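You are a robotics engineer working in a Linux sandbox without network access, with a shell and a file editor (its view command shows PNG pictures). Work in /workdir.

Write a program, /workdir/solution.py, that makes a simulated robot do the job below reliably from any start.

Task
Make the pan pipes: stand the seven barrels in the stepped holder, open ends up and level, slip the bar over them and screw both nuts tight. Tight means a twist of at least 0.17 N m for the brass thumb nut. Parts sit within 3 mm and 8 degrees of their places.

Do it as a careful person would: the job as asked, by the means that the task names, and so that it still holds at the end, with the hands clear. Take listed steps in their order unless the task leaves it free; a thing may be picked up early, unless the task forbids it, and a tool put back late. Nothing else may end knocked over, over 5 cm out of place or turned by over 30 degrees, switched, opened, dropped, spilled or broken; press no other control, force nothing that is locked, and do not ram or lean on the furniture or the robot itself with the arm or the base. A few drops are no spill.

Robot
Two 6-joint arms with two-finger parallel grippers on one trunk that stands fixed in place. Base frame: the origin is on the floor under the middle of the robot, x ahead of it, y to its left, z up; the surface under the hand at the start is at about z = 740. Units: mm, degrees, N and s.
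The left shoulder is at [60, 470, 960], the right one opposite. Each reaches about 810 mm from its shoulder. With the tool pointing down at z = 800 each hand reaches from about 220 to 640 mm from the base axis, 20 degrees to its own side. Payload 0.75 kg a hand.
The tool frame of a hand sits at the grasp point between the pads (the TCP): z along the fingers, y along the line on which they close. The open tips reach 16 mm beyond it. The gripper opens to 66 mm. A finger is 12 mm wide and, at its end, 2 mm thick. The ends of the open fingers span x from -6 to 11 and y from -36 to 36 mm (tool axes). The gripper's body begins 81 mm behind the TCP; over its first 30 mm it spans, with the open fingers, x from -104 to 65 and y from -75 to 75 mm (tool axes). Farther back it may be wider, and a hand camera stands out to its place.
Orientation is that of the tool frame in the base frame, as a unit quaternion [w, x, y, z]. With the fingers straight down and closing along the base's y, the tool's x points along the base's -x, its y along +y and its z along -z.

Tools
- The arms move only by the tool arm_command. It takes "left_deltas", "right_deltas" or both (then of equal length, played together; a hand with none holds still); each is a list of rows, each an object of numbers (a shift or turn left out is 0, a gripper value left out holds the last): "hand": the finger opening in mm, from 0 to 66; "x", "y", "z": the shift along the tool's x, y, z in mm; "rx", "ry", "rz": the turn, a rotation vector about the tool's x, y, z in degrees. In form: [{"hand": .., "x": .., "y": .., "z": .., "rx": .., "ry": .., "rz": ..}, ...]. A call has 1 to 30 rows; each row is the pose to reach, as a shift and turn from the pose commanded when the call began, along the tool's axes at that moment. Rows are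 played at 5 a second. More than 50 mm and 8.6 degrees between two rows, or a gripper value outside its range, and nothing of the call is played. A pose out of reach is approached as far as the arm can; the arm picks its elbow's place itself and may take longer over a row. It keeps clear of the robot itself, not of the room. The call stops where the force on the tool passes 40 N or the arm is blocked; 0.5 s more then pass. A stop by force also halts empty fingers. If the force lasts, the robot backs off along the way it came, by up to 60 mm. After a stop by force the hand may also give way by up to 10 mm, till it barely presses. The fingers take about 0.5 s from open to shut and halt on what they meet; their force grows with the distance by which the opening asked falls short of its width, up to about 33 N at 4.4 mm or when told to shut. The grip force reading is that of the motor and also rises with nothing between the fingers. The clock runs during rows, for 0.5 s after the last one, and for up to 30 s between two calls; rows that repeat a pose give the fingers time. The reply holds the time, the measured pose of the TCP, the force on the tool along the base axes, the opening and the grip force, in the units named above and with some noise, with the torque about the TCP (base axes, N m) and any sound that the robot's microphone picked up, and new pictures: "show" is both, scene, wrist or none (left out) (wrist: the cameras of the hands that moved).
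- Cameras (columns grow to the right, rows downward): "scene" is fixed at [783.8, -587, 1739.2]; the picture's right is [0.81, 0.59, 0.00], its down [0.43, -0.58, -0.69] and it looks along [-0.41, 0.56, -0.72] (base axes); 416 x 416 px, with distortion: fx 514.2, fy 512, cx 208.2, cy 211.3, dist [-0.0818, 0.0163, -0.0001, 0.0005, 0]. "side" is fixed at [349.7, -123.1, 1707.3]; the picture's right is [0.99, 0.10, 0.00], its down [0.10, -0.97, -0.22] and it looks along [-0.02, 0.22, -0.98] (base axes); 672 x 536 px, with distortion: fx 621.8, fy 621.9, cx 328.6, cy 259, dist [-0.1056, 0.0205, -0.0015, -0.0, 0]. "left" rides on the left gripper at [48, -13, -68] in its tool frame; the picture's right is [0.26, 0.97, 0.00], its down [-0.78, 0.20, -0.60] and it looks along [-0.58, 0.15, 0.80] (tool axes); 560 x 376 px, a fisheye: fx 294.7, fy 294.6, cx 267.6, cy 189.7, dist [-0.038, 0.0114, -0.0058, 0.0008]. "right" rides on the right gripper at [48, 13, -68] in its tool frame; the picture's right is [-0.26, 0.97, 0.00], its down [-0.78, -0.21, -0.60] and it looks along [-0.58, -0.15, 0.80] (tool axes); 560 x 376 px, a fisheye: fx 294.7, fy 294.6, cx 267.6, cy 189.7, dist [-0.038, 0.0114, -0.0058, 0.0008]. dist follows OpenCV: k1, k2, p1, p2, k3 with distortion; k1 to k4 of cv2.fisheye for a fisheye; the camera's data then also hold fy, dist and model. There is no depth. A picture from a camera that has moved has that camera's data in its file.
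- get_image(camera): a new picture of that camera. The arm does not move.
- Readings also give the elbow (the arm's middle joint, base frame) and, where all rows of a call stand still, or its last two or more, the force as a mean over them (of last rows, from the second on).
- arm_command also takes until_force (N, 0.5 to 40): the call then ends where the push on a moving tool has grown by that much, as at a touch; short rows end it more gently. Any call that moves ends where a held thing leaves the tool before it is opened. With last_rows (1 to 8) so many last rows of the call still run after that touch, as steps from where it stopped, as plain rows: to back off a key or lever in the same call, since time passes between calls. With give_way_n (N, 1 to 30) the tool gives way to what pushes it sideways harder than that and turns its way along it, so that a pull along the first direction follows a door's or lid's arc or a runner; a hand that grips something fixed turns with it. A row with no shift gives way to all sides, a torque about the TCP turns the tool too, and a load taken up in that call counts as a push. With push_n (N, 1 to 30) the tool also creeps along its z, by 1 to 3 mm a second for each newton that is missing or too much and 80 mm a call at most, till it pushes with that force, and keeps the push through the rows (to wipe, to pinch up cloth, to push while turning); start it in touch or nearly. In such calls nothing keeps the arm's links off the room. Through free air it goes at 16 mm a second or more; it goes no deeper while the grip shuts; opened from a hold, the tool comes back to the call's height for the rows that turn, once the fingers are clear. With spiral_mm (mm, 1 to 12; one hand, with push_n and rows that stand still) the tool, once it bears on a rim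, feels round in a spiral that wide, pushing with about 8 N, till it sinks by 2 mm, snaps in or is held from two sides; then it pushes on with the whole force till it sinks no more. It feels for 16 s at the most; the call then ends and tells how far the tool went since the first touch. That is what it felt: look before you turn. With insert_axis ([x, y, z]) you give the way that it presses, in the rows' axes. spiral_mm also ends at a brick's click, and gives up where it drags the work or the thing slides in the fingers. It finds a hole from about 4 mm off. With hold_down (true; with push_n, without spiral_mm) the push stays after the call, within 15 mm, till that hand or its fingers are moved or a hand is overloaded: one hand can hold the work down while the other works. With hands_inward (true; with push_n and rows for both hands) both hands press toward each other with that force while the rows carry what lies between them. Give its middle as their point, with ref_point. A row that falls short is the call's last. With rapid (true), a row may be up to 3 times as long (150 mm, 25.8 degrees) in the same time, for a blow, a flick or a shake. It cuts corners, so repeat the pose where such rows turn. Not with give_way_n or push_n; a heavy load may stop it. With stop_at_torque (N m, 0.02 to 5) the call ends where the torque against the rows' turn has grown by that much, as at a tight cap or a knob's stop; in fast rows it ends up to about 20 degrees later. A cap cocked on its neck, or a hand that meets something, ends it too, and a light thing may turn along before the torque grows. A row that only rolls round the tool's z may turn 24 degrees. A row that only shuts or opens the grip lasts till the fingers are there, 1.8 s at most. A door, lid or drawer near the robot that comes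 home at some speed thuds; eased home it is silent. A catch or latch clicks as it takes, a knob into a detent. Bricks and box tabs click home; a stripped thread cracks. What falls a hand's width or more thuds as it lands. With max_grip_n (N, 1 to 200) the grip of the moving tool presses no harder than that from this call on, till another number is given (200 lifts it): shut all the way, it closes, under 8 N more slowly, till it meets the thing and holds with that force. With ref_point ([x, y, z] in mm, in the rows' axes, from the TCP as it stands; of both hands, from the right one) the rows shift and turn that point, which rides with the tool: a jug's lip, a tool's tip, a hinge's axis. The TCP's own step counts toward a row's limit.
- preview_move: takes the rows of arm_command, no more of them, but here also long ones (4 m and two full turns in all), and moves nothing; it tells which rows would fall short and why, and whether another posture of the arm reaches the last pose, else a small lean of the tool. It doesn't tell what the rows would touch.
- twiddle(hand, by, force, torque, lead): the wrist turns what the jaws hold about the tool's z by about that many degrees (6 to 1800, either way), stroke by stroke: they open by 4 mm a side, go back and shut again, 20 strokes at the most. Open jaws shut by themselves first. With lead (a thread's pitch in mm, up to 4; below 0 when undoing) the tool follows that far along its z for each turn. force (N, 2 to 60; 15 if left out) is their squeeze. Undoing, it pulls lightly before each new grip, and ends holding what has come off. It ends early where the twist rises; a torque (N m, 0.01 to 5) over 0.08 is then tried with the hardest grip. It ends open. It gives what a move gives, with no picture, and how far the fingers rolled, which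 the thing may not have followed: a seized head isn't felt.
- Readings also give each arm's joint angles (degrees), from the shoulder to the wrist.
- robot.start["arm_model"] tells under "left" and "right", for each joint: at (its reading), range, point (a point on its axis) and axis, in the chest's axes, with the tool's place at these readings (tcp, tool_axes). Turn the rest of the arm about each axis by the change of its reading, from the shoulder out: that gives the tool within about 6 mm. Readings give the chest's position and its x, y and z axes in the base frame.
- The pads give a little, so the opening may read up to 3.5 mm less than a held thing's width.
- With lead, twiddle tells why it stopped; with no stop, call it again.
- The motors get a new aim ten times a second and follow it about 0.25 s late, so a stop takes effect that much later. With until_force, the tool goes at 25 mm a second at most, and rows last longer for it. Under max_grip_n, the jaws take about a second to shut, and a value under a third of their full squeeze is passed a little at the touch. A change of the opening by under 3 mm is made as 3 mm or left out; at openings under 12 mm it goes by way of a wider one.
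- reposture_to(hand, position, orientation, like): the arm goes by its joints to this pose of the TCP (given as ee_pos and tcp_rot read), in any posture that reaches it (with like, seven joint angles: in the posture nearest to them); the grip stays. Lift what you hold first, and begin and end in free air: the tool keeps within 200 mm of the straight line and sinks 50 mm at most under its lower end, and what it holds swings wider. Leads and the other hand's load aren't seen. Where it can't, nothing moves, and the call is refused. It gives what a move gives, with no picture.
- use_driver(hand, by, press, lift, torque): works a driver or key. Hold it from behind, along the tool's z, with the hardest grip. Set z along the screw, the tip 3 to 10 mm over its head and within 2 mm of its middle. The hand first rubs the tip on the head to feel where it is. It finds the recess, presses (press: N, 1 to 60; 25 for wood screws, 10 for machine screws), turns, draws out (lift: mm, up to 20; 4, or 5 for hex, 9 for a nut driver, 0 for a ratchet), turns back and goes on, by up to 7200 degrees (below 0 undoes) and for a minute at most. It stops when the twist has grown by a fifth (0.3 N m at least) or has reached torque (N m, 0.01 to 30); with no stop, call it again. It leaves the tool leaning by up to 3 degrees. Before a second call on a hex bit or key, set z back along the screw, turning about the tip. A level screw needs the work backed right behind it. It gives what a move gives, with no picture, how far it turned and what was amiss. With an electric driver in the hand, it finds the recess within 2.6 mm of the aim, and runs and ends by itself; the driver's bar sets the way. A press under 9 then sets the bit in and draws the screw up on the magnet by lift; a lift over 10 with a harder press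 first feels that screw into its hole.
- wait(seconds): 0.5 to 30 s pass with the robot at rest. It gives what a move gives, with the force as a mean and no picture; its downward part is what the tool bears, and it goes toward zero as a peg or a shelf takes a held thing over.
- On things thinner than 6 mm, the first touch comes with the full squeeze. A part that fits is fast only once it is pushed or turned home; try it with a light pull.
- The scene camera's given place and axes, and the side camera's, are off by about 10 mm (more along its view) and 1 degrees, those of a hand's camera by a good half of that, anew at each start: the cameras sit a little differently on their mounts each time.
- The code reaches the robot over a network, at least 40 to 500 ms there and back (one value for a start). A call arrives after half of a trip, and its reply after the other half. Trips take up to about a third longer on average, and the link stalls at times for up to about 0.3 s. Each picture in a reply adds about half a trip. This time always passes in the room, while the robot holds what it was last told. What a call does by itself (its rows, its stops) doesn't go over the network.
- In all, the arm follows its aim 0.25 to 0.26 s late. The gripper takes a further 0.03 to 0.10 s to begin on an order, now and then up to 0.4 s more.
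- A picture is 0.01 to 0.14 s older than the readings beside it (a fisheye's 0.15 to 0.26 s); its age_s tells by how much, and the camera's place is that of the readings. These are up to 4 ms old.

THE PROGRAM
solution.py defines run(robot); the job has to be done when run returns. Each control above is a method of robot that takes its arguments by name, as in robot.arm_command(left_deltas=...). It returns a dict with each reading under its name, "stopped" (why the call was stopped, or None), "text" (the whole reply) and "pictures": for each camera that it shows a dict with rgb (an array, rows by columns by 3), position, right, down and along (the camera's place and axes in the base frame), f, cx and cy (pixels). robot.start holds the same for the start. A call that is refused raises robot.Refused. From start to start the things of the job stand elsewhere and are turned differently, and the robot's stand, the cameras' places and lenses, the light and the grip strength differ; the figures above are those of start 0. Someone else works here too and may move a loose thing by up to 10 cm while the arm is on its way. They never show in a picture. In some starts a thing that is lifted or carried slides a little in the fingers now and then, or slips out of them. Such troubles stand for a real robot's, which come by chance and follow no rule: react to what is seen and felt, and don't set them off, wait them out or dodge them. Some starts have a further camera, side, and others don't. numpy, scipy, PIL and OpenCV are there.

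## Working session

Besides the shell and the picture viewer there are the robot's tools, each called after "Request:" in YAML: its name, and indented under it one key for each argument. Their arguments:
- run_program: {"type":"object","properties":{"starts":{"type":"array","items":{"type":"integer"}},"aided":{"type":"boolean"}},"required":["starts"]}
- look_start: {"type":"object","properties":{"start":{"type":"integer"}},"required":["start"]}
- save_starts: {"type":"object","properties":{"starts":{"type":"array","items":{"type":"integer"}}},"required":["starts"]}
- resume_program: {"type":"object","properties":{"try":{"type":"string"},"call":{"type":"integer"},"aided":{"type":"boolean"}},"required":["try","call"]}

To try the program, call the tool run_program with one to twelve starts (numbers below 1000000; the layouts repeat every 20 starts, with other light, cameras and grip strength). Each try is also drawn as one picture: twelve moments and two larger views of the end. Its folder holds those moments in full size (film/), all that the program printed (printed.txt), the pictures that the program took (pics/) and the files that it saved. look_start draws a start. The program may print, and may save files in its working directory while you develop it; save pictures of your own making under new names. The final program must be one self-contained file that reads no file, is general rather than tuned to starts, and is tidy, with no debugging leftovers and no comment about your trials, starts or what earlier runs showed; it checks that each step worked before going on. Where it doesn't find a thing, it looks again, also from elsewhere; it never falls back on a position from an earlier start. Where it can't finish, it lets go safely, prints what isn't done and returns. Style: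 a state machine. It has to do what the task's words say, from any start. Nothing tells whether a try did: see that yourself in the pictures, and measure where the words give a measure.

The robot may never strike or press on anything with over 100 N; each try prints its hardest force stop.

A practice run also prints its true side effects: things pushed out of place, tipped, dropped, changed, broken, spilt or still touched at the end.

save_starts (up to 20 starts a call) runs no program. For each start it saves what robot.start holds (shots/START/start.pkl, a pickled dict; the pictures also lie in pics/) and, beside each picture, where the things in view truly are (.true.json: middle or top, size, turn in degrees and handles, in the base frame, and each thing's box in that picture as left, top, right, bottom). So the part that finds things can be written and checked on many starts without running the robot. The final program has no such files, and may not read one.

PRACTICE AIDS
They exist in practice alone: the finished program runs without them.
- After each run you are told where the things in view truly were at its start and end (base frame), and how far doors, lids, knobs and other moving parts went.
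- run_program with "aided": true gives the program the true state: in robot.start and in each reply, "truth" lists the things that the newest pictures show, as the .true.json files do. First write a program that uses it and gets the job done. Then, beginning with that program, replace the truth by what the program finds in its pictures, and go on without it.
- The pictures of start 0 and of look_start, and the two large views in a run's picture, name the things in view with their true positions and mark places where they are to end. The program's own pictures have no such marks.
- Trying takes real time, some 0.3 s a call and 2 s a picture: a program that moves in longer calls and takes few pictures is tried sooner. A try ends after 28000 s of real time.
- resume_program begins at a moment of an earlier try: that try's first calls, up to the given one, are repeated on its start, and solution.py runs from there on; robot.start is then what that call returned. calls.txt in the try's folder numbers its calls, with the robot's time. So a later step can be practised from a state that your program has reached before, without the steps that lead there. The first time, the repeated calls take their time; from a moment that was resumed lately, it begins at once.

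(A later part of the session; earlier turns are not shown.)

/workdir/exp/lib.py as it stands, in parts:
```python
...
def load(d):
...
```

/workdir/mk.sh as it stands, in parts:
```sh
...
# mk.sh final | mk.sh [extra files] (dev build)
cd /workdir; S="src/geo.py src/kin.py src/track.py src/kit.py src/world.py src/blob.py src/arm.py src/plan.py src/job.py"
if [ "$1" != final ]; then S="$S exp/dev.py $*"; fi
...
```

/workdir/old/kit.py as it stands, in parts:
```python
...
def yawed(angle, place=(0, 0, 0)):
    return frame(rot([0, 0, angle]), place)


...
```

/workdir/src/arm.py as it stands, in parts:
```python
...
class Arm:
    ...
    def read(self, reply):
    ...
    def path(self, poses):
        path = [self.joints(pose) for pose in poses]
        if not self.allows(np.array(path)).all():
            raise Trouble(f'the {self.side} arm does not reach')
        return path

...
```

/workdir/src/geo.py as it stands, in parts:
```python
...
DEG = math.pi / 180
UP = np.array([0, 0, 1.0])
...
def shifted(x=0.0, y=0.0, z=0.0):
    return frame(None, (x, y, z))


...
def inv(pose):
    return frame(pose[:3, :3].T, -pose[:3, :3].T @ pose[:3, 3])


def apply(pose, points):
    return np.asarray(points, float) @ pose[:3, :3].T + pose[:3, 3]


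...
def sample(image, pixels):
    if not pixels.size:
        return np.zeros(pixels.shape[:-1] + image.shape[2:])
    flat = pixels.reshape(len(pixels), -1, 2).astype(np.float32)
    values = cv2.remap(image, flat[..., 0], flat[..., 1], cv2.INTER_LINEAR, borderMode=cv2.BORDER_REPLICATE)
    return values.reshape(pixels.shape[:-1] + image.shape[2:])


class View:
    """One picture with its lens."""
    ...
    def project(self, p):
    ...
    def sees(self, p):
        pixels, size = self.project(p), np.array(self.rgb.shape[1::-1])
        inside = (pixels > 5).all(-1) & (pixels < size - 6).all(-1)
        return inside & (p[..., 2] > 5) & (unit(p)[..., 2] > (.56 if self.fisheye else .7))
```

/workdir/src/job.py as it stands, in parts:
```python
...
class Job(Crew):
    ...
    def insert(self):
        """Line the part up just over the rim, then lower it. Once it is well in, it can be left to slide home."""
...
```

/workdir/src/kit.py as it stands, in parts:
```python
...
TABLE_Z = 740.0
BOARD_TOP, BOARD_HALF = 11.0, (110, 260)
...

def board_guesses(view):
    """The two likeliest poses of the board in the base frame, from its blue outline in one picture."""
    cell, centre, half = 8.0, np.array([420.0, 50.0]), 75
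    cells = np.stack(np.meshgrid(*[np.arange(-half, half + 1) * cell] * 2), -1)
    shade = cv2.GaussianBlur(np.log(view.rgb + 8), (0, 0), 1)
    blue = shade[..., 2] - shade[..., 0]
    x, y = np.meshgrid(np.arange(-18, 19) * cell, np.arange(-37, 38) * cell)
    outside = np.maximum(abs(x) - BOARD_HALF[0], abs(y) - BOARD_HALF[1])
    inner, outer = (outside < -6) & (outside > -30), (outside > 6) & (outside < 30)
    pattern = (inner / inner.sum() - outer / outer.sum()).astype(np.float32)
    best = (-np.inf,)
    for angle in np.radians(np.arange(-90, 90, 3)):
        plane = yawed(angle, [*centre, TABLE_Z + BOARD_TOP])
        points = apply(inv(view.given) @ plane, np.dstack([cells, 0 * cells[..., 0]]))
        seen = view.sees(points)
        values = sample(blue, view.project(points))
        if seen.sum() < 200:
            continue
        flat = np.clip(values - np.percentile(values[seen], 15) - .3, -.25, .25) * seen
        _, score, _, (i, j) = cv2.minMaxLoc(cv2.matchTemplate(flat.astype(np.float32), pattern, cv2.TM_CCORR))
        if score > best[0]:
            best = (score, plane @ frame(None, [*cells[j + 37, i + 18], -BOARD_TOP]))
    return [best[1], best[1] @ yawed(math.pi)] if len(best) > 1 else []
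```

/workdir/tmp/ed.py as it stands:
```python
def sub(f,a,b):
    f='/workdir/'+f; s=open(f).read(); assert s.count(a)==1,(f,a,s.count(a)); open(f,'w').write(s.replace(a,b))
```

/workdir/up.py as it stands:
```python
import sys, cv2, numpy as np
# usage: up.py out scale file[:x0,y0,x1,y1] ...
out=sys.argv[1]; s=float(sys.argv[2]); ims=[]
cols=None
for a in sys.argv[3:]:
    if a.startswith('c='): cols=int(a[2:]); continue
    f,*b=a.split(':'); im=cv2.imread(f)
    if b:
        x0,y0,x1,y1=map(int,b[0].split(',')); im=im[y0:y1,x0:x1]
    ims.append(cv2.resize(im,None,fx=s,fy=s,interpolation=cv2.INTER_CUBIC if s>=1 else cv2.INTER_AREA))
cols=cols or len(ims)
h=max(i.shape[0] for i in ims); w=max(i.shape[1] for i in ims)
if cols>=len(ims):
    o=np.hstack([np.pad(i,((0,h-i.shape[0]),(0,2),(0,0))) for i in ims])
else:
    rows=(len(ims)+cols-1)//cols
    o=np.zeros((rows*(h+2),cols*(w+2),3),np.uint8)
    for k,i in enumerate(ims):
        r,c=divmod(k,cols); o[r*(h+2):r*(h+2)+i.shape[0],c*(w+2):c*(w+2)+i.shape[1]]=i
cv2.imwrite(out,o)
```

```bash
cd /workdir; ls runs/040_start916/pics | grep png | tr '\n' ' '; cut -c1-140 runs/040_start916/calls.txt | head -30; python3 up.py v/a.png 0.8 $(ls runs/040_start916/pics/*.png | head -12) c=3
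```

```text
000_left.png 000_right.png 000_scene.png 000_side.png 004_scene.png 005_right.png 009_scene.png 010_right.png 014_scene.png 015_right.png 019_scene.png 020_right.png 024_scene.png 025_right.png 029_scene.png 030_right.png 1 4.1 s arm_command
2 10.3 s arm_command
3 10.6 s get_image
4 17.2 s arm_command
5 23.8 s arm_command
6 24.1 s get_image
7 30.8 s arm_command
8 37.4 s arm_command
9 37.7 s get_image
10 44.3 s arm_command
11 51.0 s arm_command
12 51.2 s get_image
13 57.9 s arm_command
14 64.5 s arm_command
15 64.8 s get_image
16 71.5 s arm_command
17 78.2 s arm_command
18 78.5 s get_image
19 85.1 s arm_command
20 91.8 s arm_command
```

View /workdir/v/a.png

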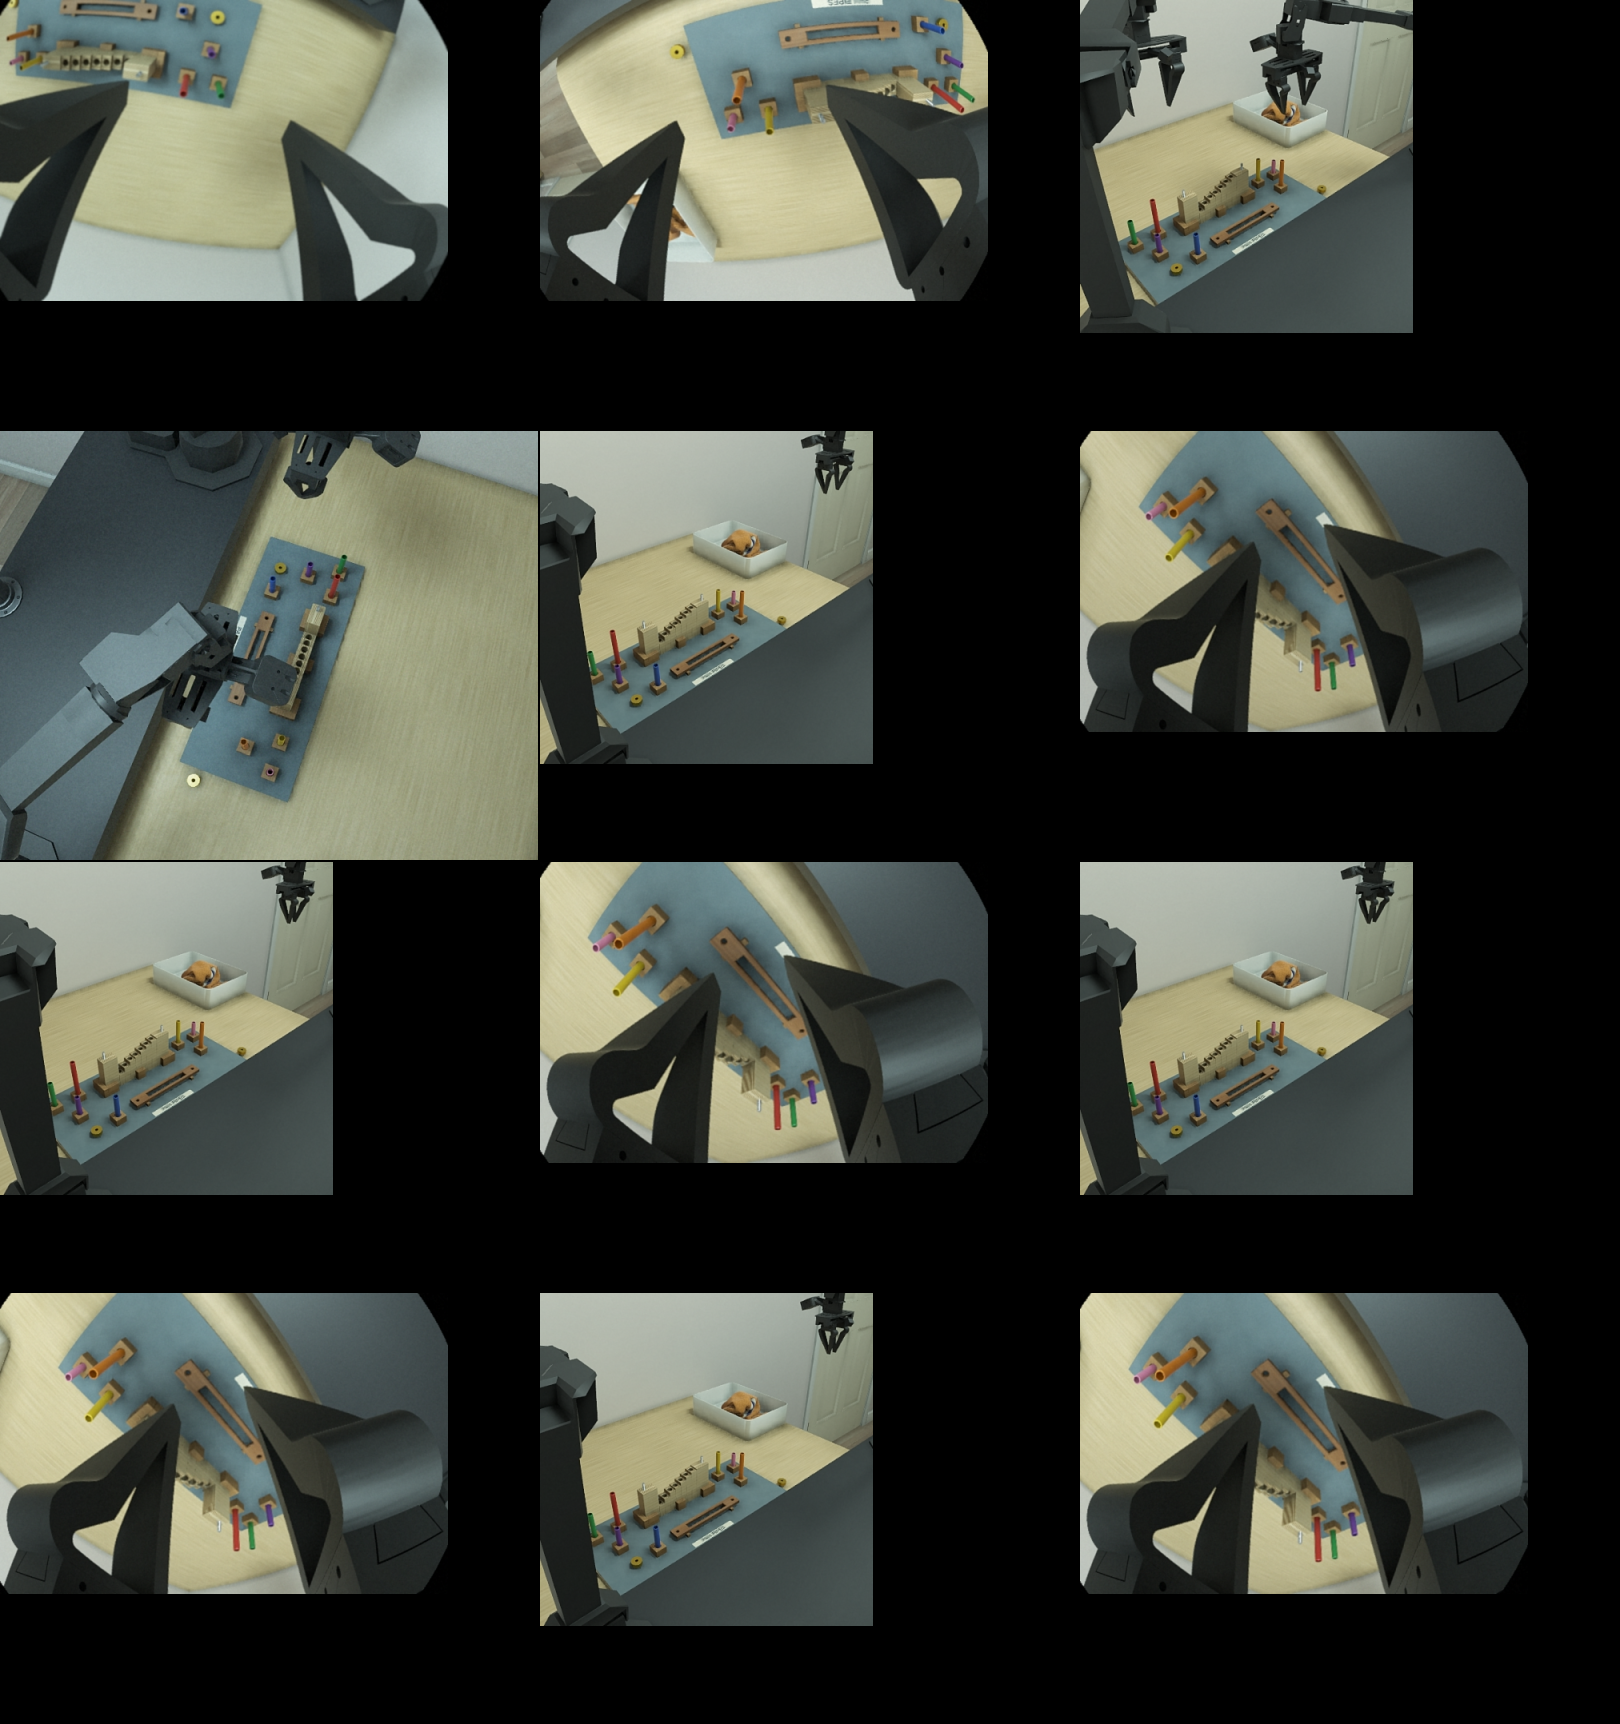

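```bash
cd /workdir; cat src/geo.py | sed -n '/^class View/,$p'; ls shots | tr '\n' ' '; cat runs/040_start916/pics/004_scene.json; ls shots/0 shots/0/pics
```

```text
class View:
    """One picture with its lens."""

    def __init__(self, picture):
        self.rgb = np.asarray(picture['rgb'], np.float32)
        self.focus = np.array([picture['f'], picture.get('fy', picture['f'])])
        self.centre = np.array([picture['cx'], picture['cy']])
        self.k = np.array(picture.get('dist', [0] * 5), float)
        self.fisheye = picture.get('model') == 'fisheye'
        self.given = squared_up([picture['right'], picture['down'], picture['along']], picture['position'])

    def bend(self, s):
        return 1 + s * (self.k[0] + s * (self.k[1] + s * (self.k[2] + s * self.k[3])))

    def project(self, p):
        if self.fisheye:
            r = np.maximum(np.hypot(p[..., 0], p[..., 1]), 1e-9)
            angle = np.arctan2(r, p[..., 2])
            return p[..., :2] * (angle * self.bend(angle ** 2) / r)[..., None] * self.focus + self.centre
        k, x, y = self.k, p[..., 0] / p[..., 2], p[..., 1] / p[..., 2]
        s = x * x + y * y
        g = 1 + s * (k[0] + s * (k[1] + s * k[4]))
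        bent = [x * g + 2 * k[2] * x * y + k[3] * (s + 2 * x * x), y * g + k[2] * (s + 2 * y * y) + 2 * k[3] * x * y]
        return np.stack(bent, -1) * self.focus + self.centre

    def rays(self, pixels):
        q = (np.asarray(pixels, float) - self.centre) / self.focus
        if self.fisheye:
            angle = r = np.maximum(np.linalg.norm(q, axis=-1), 1e-9)
            for _ in range(6):
                angle = r / self.bend(angle ** 2)
            return np.concatenate([q * (np.sin(angle) / r)[..., None], np.cos(angle)[..., None]], -1)
        p = np.concatenate([q, np.ones(q.shape[:-1] + (1,))], -1)
        for _ in range(6):
            p[..., :2] += q - (self.project(p) - self.centre) / self.focus
        return unit(p)

    def glare(self, pixels):
        return sample(self.rgb, pixels)[..., :2].min(-1) > 243

    def sees(self, p):
        pixels, size = self.project(p), np.array(self.rgb.shape[1::-1])
        inside = (pixels > 5).all(-1) & (pixels < size - 6).all(-1)
        return inside & (p[..., 2] > 5) & (unit(p)[..., 2] > (.56 if self.fisheye else .7))


0 1 10 11 12 13 14 15 16 17 18 19 2 3 4 5 6 7 8 9 {"position": [-221.6, 525.4, 1362.5], "right": [-0.6657, -0.7462, 0.0], "down": [-0.4046, 0.361, -0.8402], "along": [0.627, -0.5594, -0.5423], "f": 464.3, "cx": 208.2, "cy": 211.3, "fy": 462.3, "dist": [-0.0818, 0.0163, -0.0001, 0.0005, 0], "model": "radial", "age_s": 0.106}shots/0:
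pics
start.pkl

shots/0/pics:
000_left.json
000_left.png
000_left.true.json
000_right.json
000_right.png
000_right.true.json
000_scene.json
000_scene.png
000_scene.true.json
000_side.json
000_side.png
000_side.true.json
```

Request:
save_starts:
  starts: [916,1016,1036,1056,1076,1096,1110,1118,1130,1138,1143,1145,1147,1157,1163,1165,1167,1177,1190,1198]

```text
shots/916: start.pkl, pics/000_scene.true.json, pics/000_right.true.json, pics/000_left.true.json, pics/000_side.true.json
shots/1016: start.pkl, pics/000_scene.true.json, pics/000_right.true.json, pics/000_left.true.json, pics/000_side.true.json
shots/1036: start.pkl, pics/000_scene.true.json, pics/000_right.true.json, pics/000_left.true.json, pics/000_side.true.json
shots/1056: start.pkl, pics/000_scene.true.json, pics/000_right.true.json, pics/000_left.true.json, pics/000_side.true.json
shots/1076: start.pkl, pics/000_scene.true.json, pics/000_right.true.json, pics/000_left.true.json, pics/000_side.true.json
shots/1096: start.pkl, pics/000_scene.true.json, pics/000_right.true.json, pics/000_left.true.json, pics/000_side.true.json
shots/1110: start.pkl, pics/000_scene.true.json, pics/000_right.true.json, pics/000_left.true.json, pics/000_side.true.json
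shots/1118: start.pkl, pics/000_scene.true.json, pics/000_right.true.json, pics/000_left.true.json, pics/000_side.true.json
shots/1130: start.pkl, pics/000_scene.true.json, pics/000_right.true.json, pics/000_left.true.json, pics/000_side.true.json
shots/1138: start.pkl, pics/000_scene.true.json, pics/000_right.true.json, pics/000_left.true.json, pics/000_side.true.json
shots/1143: start.pkl, pics/000_scene.true.json, pics/000_right.true.json, pics/000_left.true.json, pics/000_side.true.json
shots/1145: start.pkl, pics/000_scene.true.json, pics/000_right.true.json, pics/000_left.true.json, pics/000_side.true.json
shots/1147: start.pkl, pics/000_scene.true.json, pics/000_right.true.json, pics/000_left.true.json, pics/000_side.true.json
shots/1157: start.pkl, pics/000_scene.true.json, pics/000_right.true.json, pics/000_left.true.json, pics/000_side.true.json
shots/1163: start.pkl, pics/000_scene.true.json, pics/000_right.true.json, pics/000_left.true.json, pics/000_side.true.json
shots/1165: start.pkl, pics/000_scene.true.json, pics/000_right.true.json, pics/000_left.true.json, pics/000_side.true.json
shots/1167: start.pkl, pics/000_scene.true.json, pics/000_right.true.json, pics/000_left.true.json, pics/000_side.true.json
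shots/1177: start.pkl, pics/000_scene.true.json, pics/000_right.true.json, pics/000_left.true.json, pics/000_side.true.json
shots/1190: start.pkl, pics/000_scene.true.json, pics/000_right.true.json, pics/000_left.true.json, pics/000_side.true.json
shots/1198: start.pkl, pics/000_scene.true.json, pics/000_right.true.json, pics/000_left.true.json, pics/000_side.true.json
```

```bash
cd /workdir; cat > tmp/bg.py <<'EOF'
exec(open('/workdir/exp/lib.py').read())
import json,glob
from PIL import Image
B={0:(398,95),9:(398,95),11:(398,95),1:(398,45),6:(398,45),13:(398,45),14:(398,45),2:(448,45),12:(448,45),15:(448,45),3:(348,45),5:(348,45),7:(348,45),17:(348,45),4:(398,145),8:(398,145),19:(398,145),10:(348,95),16:(348,95),18:(348,95)}
def pic(f):
    d=json.load(open(f[:-3]+'json')); d['rgb']=np.array(Image.open(f).convert('RGB')); return d
def err(g,n):
    if not g: return '      none      '
    p=max(g,key=lambda p:p[0,0]); e=p[:2,3]-B[n%20]; a=math.atan2(p[1,0],p[0,0])/DEG
    return '%4.0f %4.0f %4.0f%s'%(*e,a,'*' if np.hypot(*e)>35 or abs(a)>5 else ' ')+' '
if __name__=='__main__':
  for d in sorted(glob.glob('runs/03[1248]_start*')+glob.glob('runs/040_start*')):
    n=int(d.split('start')[1]); s=''
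    for k in ('004_scene','000_scene','000_side','000_left','000_right'):
        f=f'{d}/pics/{k}.png'
        s+=' | '+(err(board_guesses(View(pic(f))),n) if os.path.exists(f) else ' '*16)
    print(d[5:].ljust(13),'%2d'%(n%20),s,np.round(pic(f'{d}/pics/000_scene.png')['position']),flush=True)
EOF
timeout 500 python3 tmp/bg.py
```

```text
031_start120   0  |    6    3    0   |    6    3    0   |   14   -5    0   |   14   11    0   |   -4  -14    3   [ 428. -451. 1523.]
031_start143   3  |   16  -35    0*  |   16  -35    0*  |    0   -3    0   |    0    9   -3   |   23   -8   -3   [ 686.  -54. 1571.]
031_start164   4  |                  |  -34   17    0*  |    6   -7    0   |   10  -24    3   |   22  -23   -6*  [ 526.  497. 1574.]
031_start187   7  |  -18   40    3*  |  -24   29    0*  |   -8  -11    0   |    1  -15    3   |   15    7    6*  [ 536. -601. 1378.]
031_start215  15  |   -4   -3    0   |   -4   -3    0   |   -4    5    0   |   23  -22    6*  |   -4   -2    3   [ 879. -688. 1587.]
031_start230  10  |                  |    8    3    0   |    0    3    0   |   16   27    0   |  -90  -13    3*  [ 803.  321. 1521.]
032_start241   1  |   22   -3    0   |   22   -3    0   |    6   -3    0   |  -18   13    0   |   15   14   -9*  [ 824. -825. 1488.]
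032_start262   2  |  -12  -11    0   |  -12  -11    0   |   12   -3    0   |   20    5    0   |    3  -13   -3   [ 822. -394. 1481.]
032_start285   5  |  -16  -11    0   |  -16  -11    0   |    8  -19    0   |  -16   21    0   |    8    5    0   [ 619. -240. 1552.]
032_start308   8  |                  |    6    1    0   |    6   -7    0   |   18  -23    3   |   26  -15   -3   [ 707. -144. 1545.]
032_start329   9  |  -10   -5    0   |  -10   -5    0   |    6    3    0   |   20   -5    3   |    6   -5    0   [-204.  443. 1414.]
032_start359  19  |                  |    6    9    0   |   -2    1    0   |   17    9    3   |    3    2   -3   [ 691.  604. 1410.]
034_start406   6  |    6    5    0   |    6    5    0   |  -10    5    0   |    7  -12    3   |   23   13   -6*  [ 750. -261. 1562.]
034_start431  11  |   30    3    0   |   22   -5    0   |  -10   11    0   |   12   -5    3   |   16  -13   -3   [ 837. -368. 1324.]
034_start452  12  |    4   -3    0   |    4   -3    0   |   12  -11    0   |  -27   13   -6*  |   20   -3    0   [-168.  446. 1356.]
034_start473  13  |   -2   21    0   |   -2   21    0   |   -9  -13    3   |   14   -3    0   |   15  -11    3   [ 811. -767. 1559.]
034_start494  14  |  -10   -3    0   |  -10   -3    0   |    6   -3    0   |   -1   22   -3   | -106   10   -6*  [ 858. -316. 1845.]
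034_start516  16  |                  |  -54  -16   -6*  |    0    3    0   |   30  -15    3   |    8   -5    0   [-302.  473. 1321.]
034_start537  17  |   -8    5    0   |   -8    5    0   |    0   -3    0   |   32   21    0*  |   23  -16   -3   [ 708. -474. 1837.]
034_start558  18  |    0    3    0   |    0    3    0   |    0   -5    0   |    0   11    0   |  -16   -5    0   [ 819.  194. 1494.]
038_start573  13  |                  |    6  -11    0   |  -10    5    0   |    6  -27    0   |   15  -11    3   [ 621. -328. 1557.]
038_start597  17  |   16    5    0   |   16    5    0   |    8   -3    0   |   25   23   -3   |    8  -19    0   [ 713. -337. 1455.]
038_start600   0  |   -2  -13    0   |   -2  -13    0   |   -2  -21    0   |   19   19    3   |    4    2    3   [ 837.  176. 1512.]
038_start621   1  |    6   -3    0   |    6   -3    0   |  -10    5    0   |  -10    5    0   |   14    6   -9*  [ 554. -589. 1366.]
038_start642   2  |   12   13    0   |   12   13    0   |   -4  -11    0   |   12    5    0   |   -4   -4   -3   [ 908.  252. 1468.]
038_start663   3  |    8  -11    0   |    8  -19    0   |    8  -19    0   |    8    8   -3   |   23  -16   -3   [ 608.  424. 1479.]
038_start684   4  |                  |   22   -7    0   |   -2  -15    0   |    2  -24    3   |    9  -30   -3   [ 809.  132. 1524.]
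038_start705   5  |   16   -3    0   |    8   -3    0   |    8   13    0   |  -16   13    0   |   16   13    0   [ 600. -490. 1376.]
038_start726   6  |   14  -27    0   |   14  -27    0   |    6   -3    0   |  -82   -3    0*  |   30   13   -3   [ 755. -356. 1504.]
038_start747   7  |    8   37    0*  |    8   37    0*  |   -8  -11    0   |    9  -14    3   |    1  -10    6*  [-201.  485. 1435.]
040_start768   8  |  -10  -15    0   |  -10  -15    0   |   14    1    0   |   22  -23    6*  |   30  -23    0*  [ 830.  -68. 1475.]
040_start789   9  |  -10   -5    0   |  -10   -5    0   |   -2   11    0   |    6  -13    0   |   14   -5    0   [ 739. -166. 1517.]
040_start810  10  |   16   -5    0   |   16   -5    0   |   -8    3    0   |   32   11    0   |   -8  -13    0   [-110.  317. 1590.]
040_start831  11  |  -10   19    0   |  -10   19    0   |   14   -5    0   |    4   -6    3   |    8  -12   -3   [-158.  331. 1557.]
040_start852  12  |   36   -3    0*  |   36   -3    0*  |   -4   -3    0   |  -12    2   -9*  |   20   -3    0   [ 777. -321. 1455.]
040_start874  14  |   -2   13    0   |   -2   13    0   |   -2    5    0   |   -2   14   -3   | -106   10   -6*  [ 821.  -74. 1485.]
040_start895  15  |   -4   29    0   |   -4   29    0   |    4    5    0   |   15  -23    6*  |  -12    6    3   [-159.  437. 1374.]
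040_start916  16  |  -92  -14    6*  |  -92  -14    6*  |    0   11    0   |   24  -13    0   |   10   -2   -3   [-222.  525. 1362.]
040_start938  18  |    8    3    0   |   16   -5    0   |   -8  -13    0   |    8   11    0   |  -16  -13    0   [ 721.  251. 1586.]
040_start959  19  |   -2    1    0   |   -2    1    0   |   -2   17    0   |   25    9    3   |    3    2   -3   [ 798. -276. 1416.]
040_start973  13  |  -18  -19    0   |  -18  -19    0   |   14    5    0   |  -75   -6   -3*  |   15  -11    3   [ 756. -109. 1558.]
040_start997  17  |    0    5    0   |    0    5    0   |    0   -3    0   |    9   16   -3   |   14  -24   -3   [ 729. -522. 1802.]
```

```bash
cd /workdir; python3 - <<'EOF'
import sys,re; sys.path.insert(0,'tmp')
from ed import sub
s=open('src/kit.py').read()
i=s.index('def board_guesses')
s=s[:i]+'''def blueness(view, points):
    """How much bluer than the table a picture shows these points of the base frame; 0 where it doesn't show them."""
    shade = cv2.GaussianBlur(np.log(view.rgb + 8), (0, 0), 1)
    points = apply(inv(view.given), points)
    seen, values = view.sees(points), sample(shade[..., 2] - shade[..., 0], view.project(points))
    plain = np.percentile(values[seen], 15) if seen.sum() > 200 else values - .3
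    return (np.clip(values - plain - .3, -.25, .25) * seen).astype(np.float32)


def board_guesses(views):
    """The two likeliest poses of the board in the base frame, from its blue outline in some pictures."""
    cell, centre, half = 8.0, np.array([420.0, 50.0]), 75
    cells = np.stack(np.meshgrid(*[np.arange(-half, half + 1) * cell] * 2, [0]), -1)[:, :, 0]
    x, y = np.meshgrid(np.arange(-18, 19) * cell, np.arange(-37, 38) * cell)
    outside = np.maximum(abs(x) - BOARD_HALF[0], abs(y) - BOARD_HALF[1])
    inner, outer = (outside < -6) & (outside > -30), (outside > 6) & (outside < 30)
    pattern = (inner / inner.sum() - outer / outer.sum()).astype(np.float32)
    best = (.05,)
    for angle in np.radians(np.arange(-90, 90, 3)):
        plane = yawed(angle, [*centre, TABLE_Z + BOARD_TOP])
        flat = sum(blueness(view, apply(plane, cells)) for view in views)
        _, score, _, (i, j) = cv2.minMaxLoc(cv2.matchTemplate(flat, pattern, cv2.TM_CCORR))
        if score > best[0]:
            best = (score, plane @ shifted(*cells[j + 37, i + 18] - BOARD_TOP * UP))
    return [best[1], best[1] @ yawed(math.pi)] if len(best) > 1 else []
'''
open('src/kit.py','w').write(s)
EOF
cat > tmp/bg2.py <<'EOF'
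exec(open('/workdir/tmp/bg.py').read().split("if __name__")[0])
import time
ds=sorted(glob.glob('runs/03[1248]_start*')+glob.glob('runs/040_start*'))+sorted(d for d in glob.glob('shots/*') if len(d)>9)
for d in ds[int(sys.argv[1])::2]:
    n=int(d.split('start')[-1].split('/')[-1]); V={}
    for k in ('scene','side','left','right'):
        fs=[f for f in (f'{d}/pics/004_{k}.png',f'{d}/pics/000_{k}.png') if os.path.exists(f) and (k=='scene' or '000' in f[-15:])]
        if fs: V[k]=View(pic(fs[0]))
    s=''; t=time.time()
    for ks in (('scene','side','left','right'),('scene','left','right'),('left','right')):
        s+=' | '+err(board_guesses([V[k] for k in ks if k in V]),n)
    print(d[5:].ljust(13),'%2d'%(n%20),s,len(V),'%.1f'%(time.time()-t),flush=True)
EOF
(timeout 400 python3 tmp/bg2.py 0 > tmp/bg_0.txt 2>&1 & timeout 400 python3 tmp/bg2.py 1 > tmp/bg_1.txt 2>&1; wait); sort tmp/bg_?.txt
```

```text
/1016         16  |    0  -13    0   |    0   -5    0   |   22   -8    3   4 2.0
/1036         16  |    0    3    0   |    0    3    0   |    3    7   -3   4 2.0
/1056         16  |    8   11    0   |    8   11    0   |   11    6   -3   4 2.0
/1076         16  |    8    3    0   |    0    3    0   |   16   -5    0   4 1.9
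/1096         16  |    0   -5    0   |    8    3    0   |   11    6   -3   4 2.0
/1110         10  |    0    3    0   |    0    3    0   |    0    3    0   4 1.9
/1118         18  |   -8    3    0   |   -8   11    0   |  -16   -5    0   4 2.0
/1130         10  |    8    3    0   |   16    3    0   |   16   -5    0   4 2.0
/1138         18  |    0    3    0   |   -8   -5    0   |  -16   -5    0   4 2.0
/1143          3  |   16   -3    0   |   16   -3    0   |   -0    1   -3   4 2.0
/1145          5  |    8   13    0   |   16   13    0   |   -0    9    3   4 2.0
/1147          7  |    8   -3    0   |   16   -3    0   |    1   -7    3   4 1.9
/1157         17  |  -33   -6   -3   |  -40  -11    0*  |   16  -27    0   4 1.9
/1163          3  |    8    5    0   |    0    5    0   |    0    9   -3   4 1.9
/1165          5  |    0   13    0   |    0   21    0   |    0   13    0   4 1.9
/1167          7  |   16   -3    0   |   16   -3    0   |    1  -10    6*  4 2.0
/1177         17  |   16   -3    0   |   16   -3    0   |   16   -0   -3   4 2.0
/1190         10  |    8   11    0   |   16   19    0   |    0    3    0   4 2.0
/1198         18  |    0   -5    0   |    2   -1   -3   |   -8   11    0   4 2.0
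031_start120   0  |    6    3    0   |    6    3    0   |    6    3    0   4 2.1
031_start143   3  |    0   -3    0   |    8  -35    0*  |  -81   13   -9*  4 2.0
031_start164   4  |    6  -15    0   |  -25  -10   -6*  |   -2  -23    0   4 2.2
031_start187   7  |   -8    1    3   |   -9   25    3   |    8   10    3   4 2.1
031_start215  15  |   -4   -3    0   |   -4   -3    0   |    4   -3    0   4 2.3
031_start230  10  |    8    3    0   |    8    3    0   |   16   11    0   4 2.4
032_start241   1  |    6   -3    0   |   14    5   -3   |  -18   13    0   4 2.3
032_start262   2  |   -4   -3    0   |   -4   -3    0   |   12   -5   -3   4 2.4
032_start285   5  |   -8   -3    0   |   -8    5    0   |  -87   21   -3*  4 2.3
032_start308   8  |    9   -8    3   |   14   -7    0   |   18  -23    3   4 2.5
032_start329   9  |   -2   -5    0   |   -2   -5    0   |    6   -5    0   4 2.2
032_start359  19  |   -2    9    0   |   -2    9    0   |    3   10   -3   4 2.4
034_start406   6  |   -2    5    0   |    6    5    0   |    6    4    3   4 2.2
034_start431  11  |   12   -5    3   |   14   -5    0   |   14  -13    0   4 2.4
034_start452  12  |    4   -3    0   |    4   -3    0   |   12   -1    3   4 2.2
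034_start473  13  |   -2   -3    0   |    6    5    0   |   14   -3    0   4 2.4
034_start494  14  |   -2    5    0   |  -10    7   -3   |   -2   14   -3   4 2.2
034_start516  16  |    8   -5    0   |   30   -7    3   |   16   -5    0   4 2.4
034_start537  17  |    0   -3    0   |   -8    1    3   |   32   -3    0   4 2.2
034_start558  18  |   -8    3    0   |   -8    3    0   |  -14   -0   -3   4 2.4
038_start573  13  |   -2   -3    0   |    6  -11    0   |    7  -12    3   4 2.2
038_start597  17  |    8    5    0   |   16   13    0   |  -71   20   -9*  4 2.4
038_start600   0  |   -2   -5    0   |   -2   -5    0   |   14    3    0   4 2.1
038_start621   1  |   -2    5    0   |   -2    5    0   |  -10    5    0   4 2.3
038_start642   2  |    4   -3    0   |    4    5    0   |   -4    4   -3   4 2.1
038_start663   3  |    8  -11    0   |    8  -11    0   |    8    0   -3   4 2.4
038_start684   4  |    6  -15    0   |    6  -15    0   |    6  -31    0   4 2.1
038_start705   5  |   16    5    0   |   16    5    0   |   -8    5    6*  4 2.4
038_start726   6  |    6  -11    0   |   14  -19    0   |   -2    4    3   4 2.1
038_start747   7  |    1  -15    3   |    9  -14    3   |    9  -14    3   4 2.4
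040_start768   8  |   10  -16    3   |  -14  -21   -3   |   26  -23    3   4 2.2
040_start789   9  |   -2   -5    0   |   -2   -5    0   |    6  -13    0   4 2.0
040_start810  10  |    8   -5    0   |   24   -5    0   |   32    3    0   4 2.0
040_start831  11  |   -2    3    0   |  -10    3    0   |    4   -6    3   4 2.0
040_start852  12  |    4   -3    0   |   28   -3    0   |    4   -5   -3   4 2.0
040_start874  14  |   -2    5    0   |   -2    5    0   |   -2    6   -3   4 2.0
040_start895  15  |   -4   13    0   |   -4   13    0   |   -4    5    0   4 2.0
040_start916  16  |    8    3    0   |  -77   -5   -6*  |   16   -5    0   4 2.1
040_start938  18  |    0   -5    0   |    8   -5    0   |   -6   -9   -3   4 2.1
040_start959  19  |   -2    9    0   |    6    1    0   |   14    9    0   4 2.1
040_start973  13  |   -2  -11    0   |  -10  -11    0   |   15  -11    3   4 2.2
040_start997  17  |    0   -3    0   |    8   -3    0   |   15  -16   -3   4 2.0
```

```bash
cd /workdir; cat runs/040_start959/printed.txt; ls runs/040_start959/pics/*right.png | awk -F/ '{print $4}' | tr '\n' ' ' | fold -w 200; ls runs/040_start959/film
```

```text
left nut: tight; 3 strokes met 0.18 N m, after 6.2 turns
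right nut: it is not where it should be
right nut: it is not where it should be
right nut: it is not where it should be
right nut: it is not where it should be
right nut: it is not where it should be
right nut: tight; 3 strokes met 0.18 N m, after 6.2 turns
The pan pipes are made.
000_right.png 005_right.png 009_right.png 010_right.png 220_right.png 230_right.png 236_right.png 244_right.png 246_right.png 449_right.png 450_right.png 452_right.png 461_right.png 464_right.png 466_
right.png 473_right.png 477_right.png 479_right.png 486_right.png 489_right.png 492_right.png 499_right.png 502_right.png 504_right.png 512_right.png 515_right.png 517_right.png 525_right.png 536_righ
t.png 541_right.png 554_right.png 556_right.png 00_0s.png
01_54s.png
02_110s.png
03_179s.png
04_288s.png
05_447s.png
06_725s.png
07_916s.png
08_1129s.png
09_1405s.png
10_1730s.png
11_2030s.png
```

```bash
cd /workdir; cat mk.sh; wc -l src/*.py; grep -n "board_guess\|blueness" src/*.py; grep -n "def survey" -A70 src/job.py
```

```text
#!/bin/bash
# mk.sh final | mk.sh [extra files] (dev build)
cd /workdir; S="src/geo.py src/kin.py src/track.py src/kit.py src/world.py src/blob.py src/arm.py src/plan.py src/job.py"
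if [ "$1" != final ]; then S="$S exp/dev.py $*"; fi
python3 -c "import sys; open('solution.py','w').write('\n\n\n'.join(open(f).read().strip() for f in sys.argv[1:])+'\n')" $S
python3 -c "exec(open('solution.py').read())"
  212 src/arm.py
  131 src/blob.py
  144 src/geo.py
  564 src/job.py
   46 src/kin.py
  101 src/kit.py
  297 src/plan.py
  196 src/track.py
  165 src/world.py
 1856 total
src/job.py:273:        guesses = board_guesses(View(self.robot.get_image(camera='scene')['pictures']['scene']))
src/kit.py:77:def blueness(view, points):
src/kit.py:86:def board_guesses(views):
src/kit.py:97:        flat = sum(blueness(view, apply(plane, cells)) for view in views)
269:    def survey(self):
270-        """Find the board, and learn how the arms and their cameras truly stand."""
271-        world, turns = self.world, np.arange(-8, 8.1) * DEG
272-        self.park()
273-        guesses = board_guesses(View(self.robot.get_image(camera='scene')['pictures']['scene']))
274-        if not guesses:
275-            raise Trouble('the board is not in sight')
276-        guesses.sort(key=lambda pose: -pose[0, 0])
277-        before = world.save()
278-        world.put(world.site, guesses[self.misses['board'] % 3 // 2], spread((30, 30, 8), (.2, .2, 3)))
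279-        try:
280-            for arm in [self.arm] if self.holding() else reversed(self.arms):
281-                toward = 70 * unit(apply(inv(world.site.pose), arm.chain.shoulder) * (0, 1, 0)) + 20 * UP
282-                sights = [self.go_and_see(toward, arms=[arm], floor=230 - 25 * (self.misses['board'] % 2), hand=30)]
283-                world.snap(arm, arm.view, ['board', 'holder', 'bar'], grid([0], [0], [0], turns, turns, turns[::2]))
284-                self.observe(6)
285-                for hand in (10, 40):
286-                    sights.append(self.go_and_see(1.5 * toward, sights, [arm], SAFE_Z + 20, hand))
287-                    self.observe(4)
288-                if not (self.marks.confirm('board') and self.marks.confirm('holder')):
289-                    raise Trouble('the board is not where it seemed')
290-        except Trouble:
291-            world.restore(before)
292-            world.site.known = False
293-            self.misses['board'] += 1
294-            raise
295-        return self.carry if self.holding() else self.choose
296-
297-    def choose(self):
298-        for self.name in PIECES:
299-            if self.name == 'bar' and not self.inspected:
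300-                return self.inspect
301-            if not self.part.known:
302-                return self.search
303-            if self.name not in self.seated:
304-                return self.pick
305-            if self.name in NUTS and self.name not in self.tight and self.turns[self.name] <= MOST_TURNS:
306-                return self.reach_nut
307-        return self.leave
308-
309-    def search(self):
310-        """Look for the part where it was last, then over the table, and wider each time."""
311-        terrain, last = Terrain(self.world), apply(self.part.pose, self.piece.middle)
312-        last[2], wide = min(last[2], terrain.under(last) + 25), 380 + 20 * self.tries[self.name, 'search']
313-        if self.arm and self.tries[self.name, 'pick'] and self.examine(last):
314-            return self.choose
315-        ground = grid(range(-wide, wide + 1, 40), range(-wide, wide + 1, 40), [0])
316-        ground[:, 2] = terrain.under(ground) + 5
317-        places = apply(self.world.site.pose, ground)
318-        near = np.min([np.linalg.norm(places - arm.chain.shoulder, axis=1) for arm in self.arms], 0) < 760
319-        ground = ground[near & (places[:, 0] > 220) & (abs(places[:, 1]) < HALF_WIDTH)]
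320-        unseen, tried = ground[np.argsort(np.linalg.norm(ground - last, axis=1))], []
321-        while len(unseen):
322-            target, unseen = unseen[0], unseen[1:]
323-            if self.go_and_see(target, floor=SAFE_Z + 30, hand=66) is None:
324-                continue
325-            self.observe()
326-            sight = self.sight()
327-            unseen = unseen[~sight.shows(unseen)]
328-            for spot in sorted(sight.spots(), key=lambda spot: np.linalg.norm(spot - last)):
329-                fresh = all(np.linalg.norm(spot - other) > 25 for other in tried)
330-                if fresh and np.linalg.norm((ground - spot)[:, :2], axis=1).min() < 40:
331-                    tried.append(spot)
332-                    if self.examine(spot):
333-                        return self.choose
334-        raise Trouble('it is nowhere to be seen')
335-
336-    def plan(self, start, holder=None):
337-        """The next move with the part at work, with narrower margins only if need be; None if there is none."""
338-        for give in (1.5, 3) if holder else (0, 1.5):
339-            move = route(Terrain(self.world, self.name, give), self.arms, self.piece, self.seat(), start, holder)
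```

```bash
cd /workdir; diff old/src_038/kit.py src/kit.py; for f in geo kin track world blob arm plan job; do diff -q old/src_038/$f.py src/$f.py; done
```

```text
77,80c77,78
< def board_guesses(view):
<     """The two likeliest poses of the board in the base frame, from its blue outline in one picture."""
<     cell, centre, half = 8.0, np.array([420.0, 50.0]), 75
<     cells = np.stack(np.meshgrid(*[np.arange(-half, half + 1) * cell] * 2), -1)
---
> def blueness(view, points):
>     """How much bluer than the table a picture shows these points of the base frame; 0 where it doesn't show them."""
82c80,89
<     blue = shade[..., 2] - shade[..., 0]
---
>     points = apply(inv(view.given), points)
>     seen, values = view.sees(points), sample(shade[..., 2] - shade[..., 0], view.project(points))
>     plain = np.percentile(values[seen], 15) if seen.sum() > 200 else values - .3
>     return (np.clip(values - plain - .3, -.25, .25) * seen).astype(np.float32)
> 
> 
> def board_guesses(views):
>     """The two likeliest poses of the board in the base frame, from its blue outline in some pictures."""
>     cell, centre, half = 8.0, np.array([420.0, 50.0]), 75
>     cells = np.stack(np.meshgrid(*[np.arange(-half, half + 1) * cell] * 2, [0]), -1)[:, :, 0]
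87c94
<     best = (-np.inf,)
---
>     best = (.05,)
90,96c97,98
<         points = apply(inv(view.given) @ plane, np.dstack([cells, 0 * cells[..., 0]]))
<         seen = view.sees(points)
<         values = sample(blue, view.project(points))
<         if seen.sum() < 200:
<             continue
<         flat = np.clip(values - np.percentile(values[seen], 15) - .3, -.25, .25) * seen
<         _, score, _, (i, j) = cv2.minMaxLoc(cv2.matchTemplate(flat.astype(np.float32), pattern, cv2.TM_CCORR))
---
>         flat = sum(blueness(view, apply(plane, cells)) for view in views)
>         _, score, _, (i, j) = cv2.minMaxLoc(cv2.matchTemplate(flat, pattern, cv2.TM_CCORR))
98c100
<             best = (score, plane @ frame(None, [*cells[j + 37, i + 18], -BOARD_TOP]))
---
>             best = (score, plane @ shifted(*cells[j + 37, i + 18] - BOARD_TOP * UP))
100,101d101
< 
< 
```

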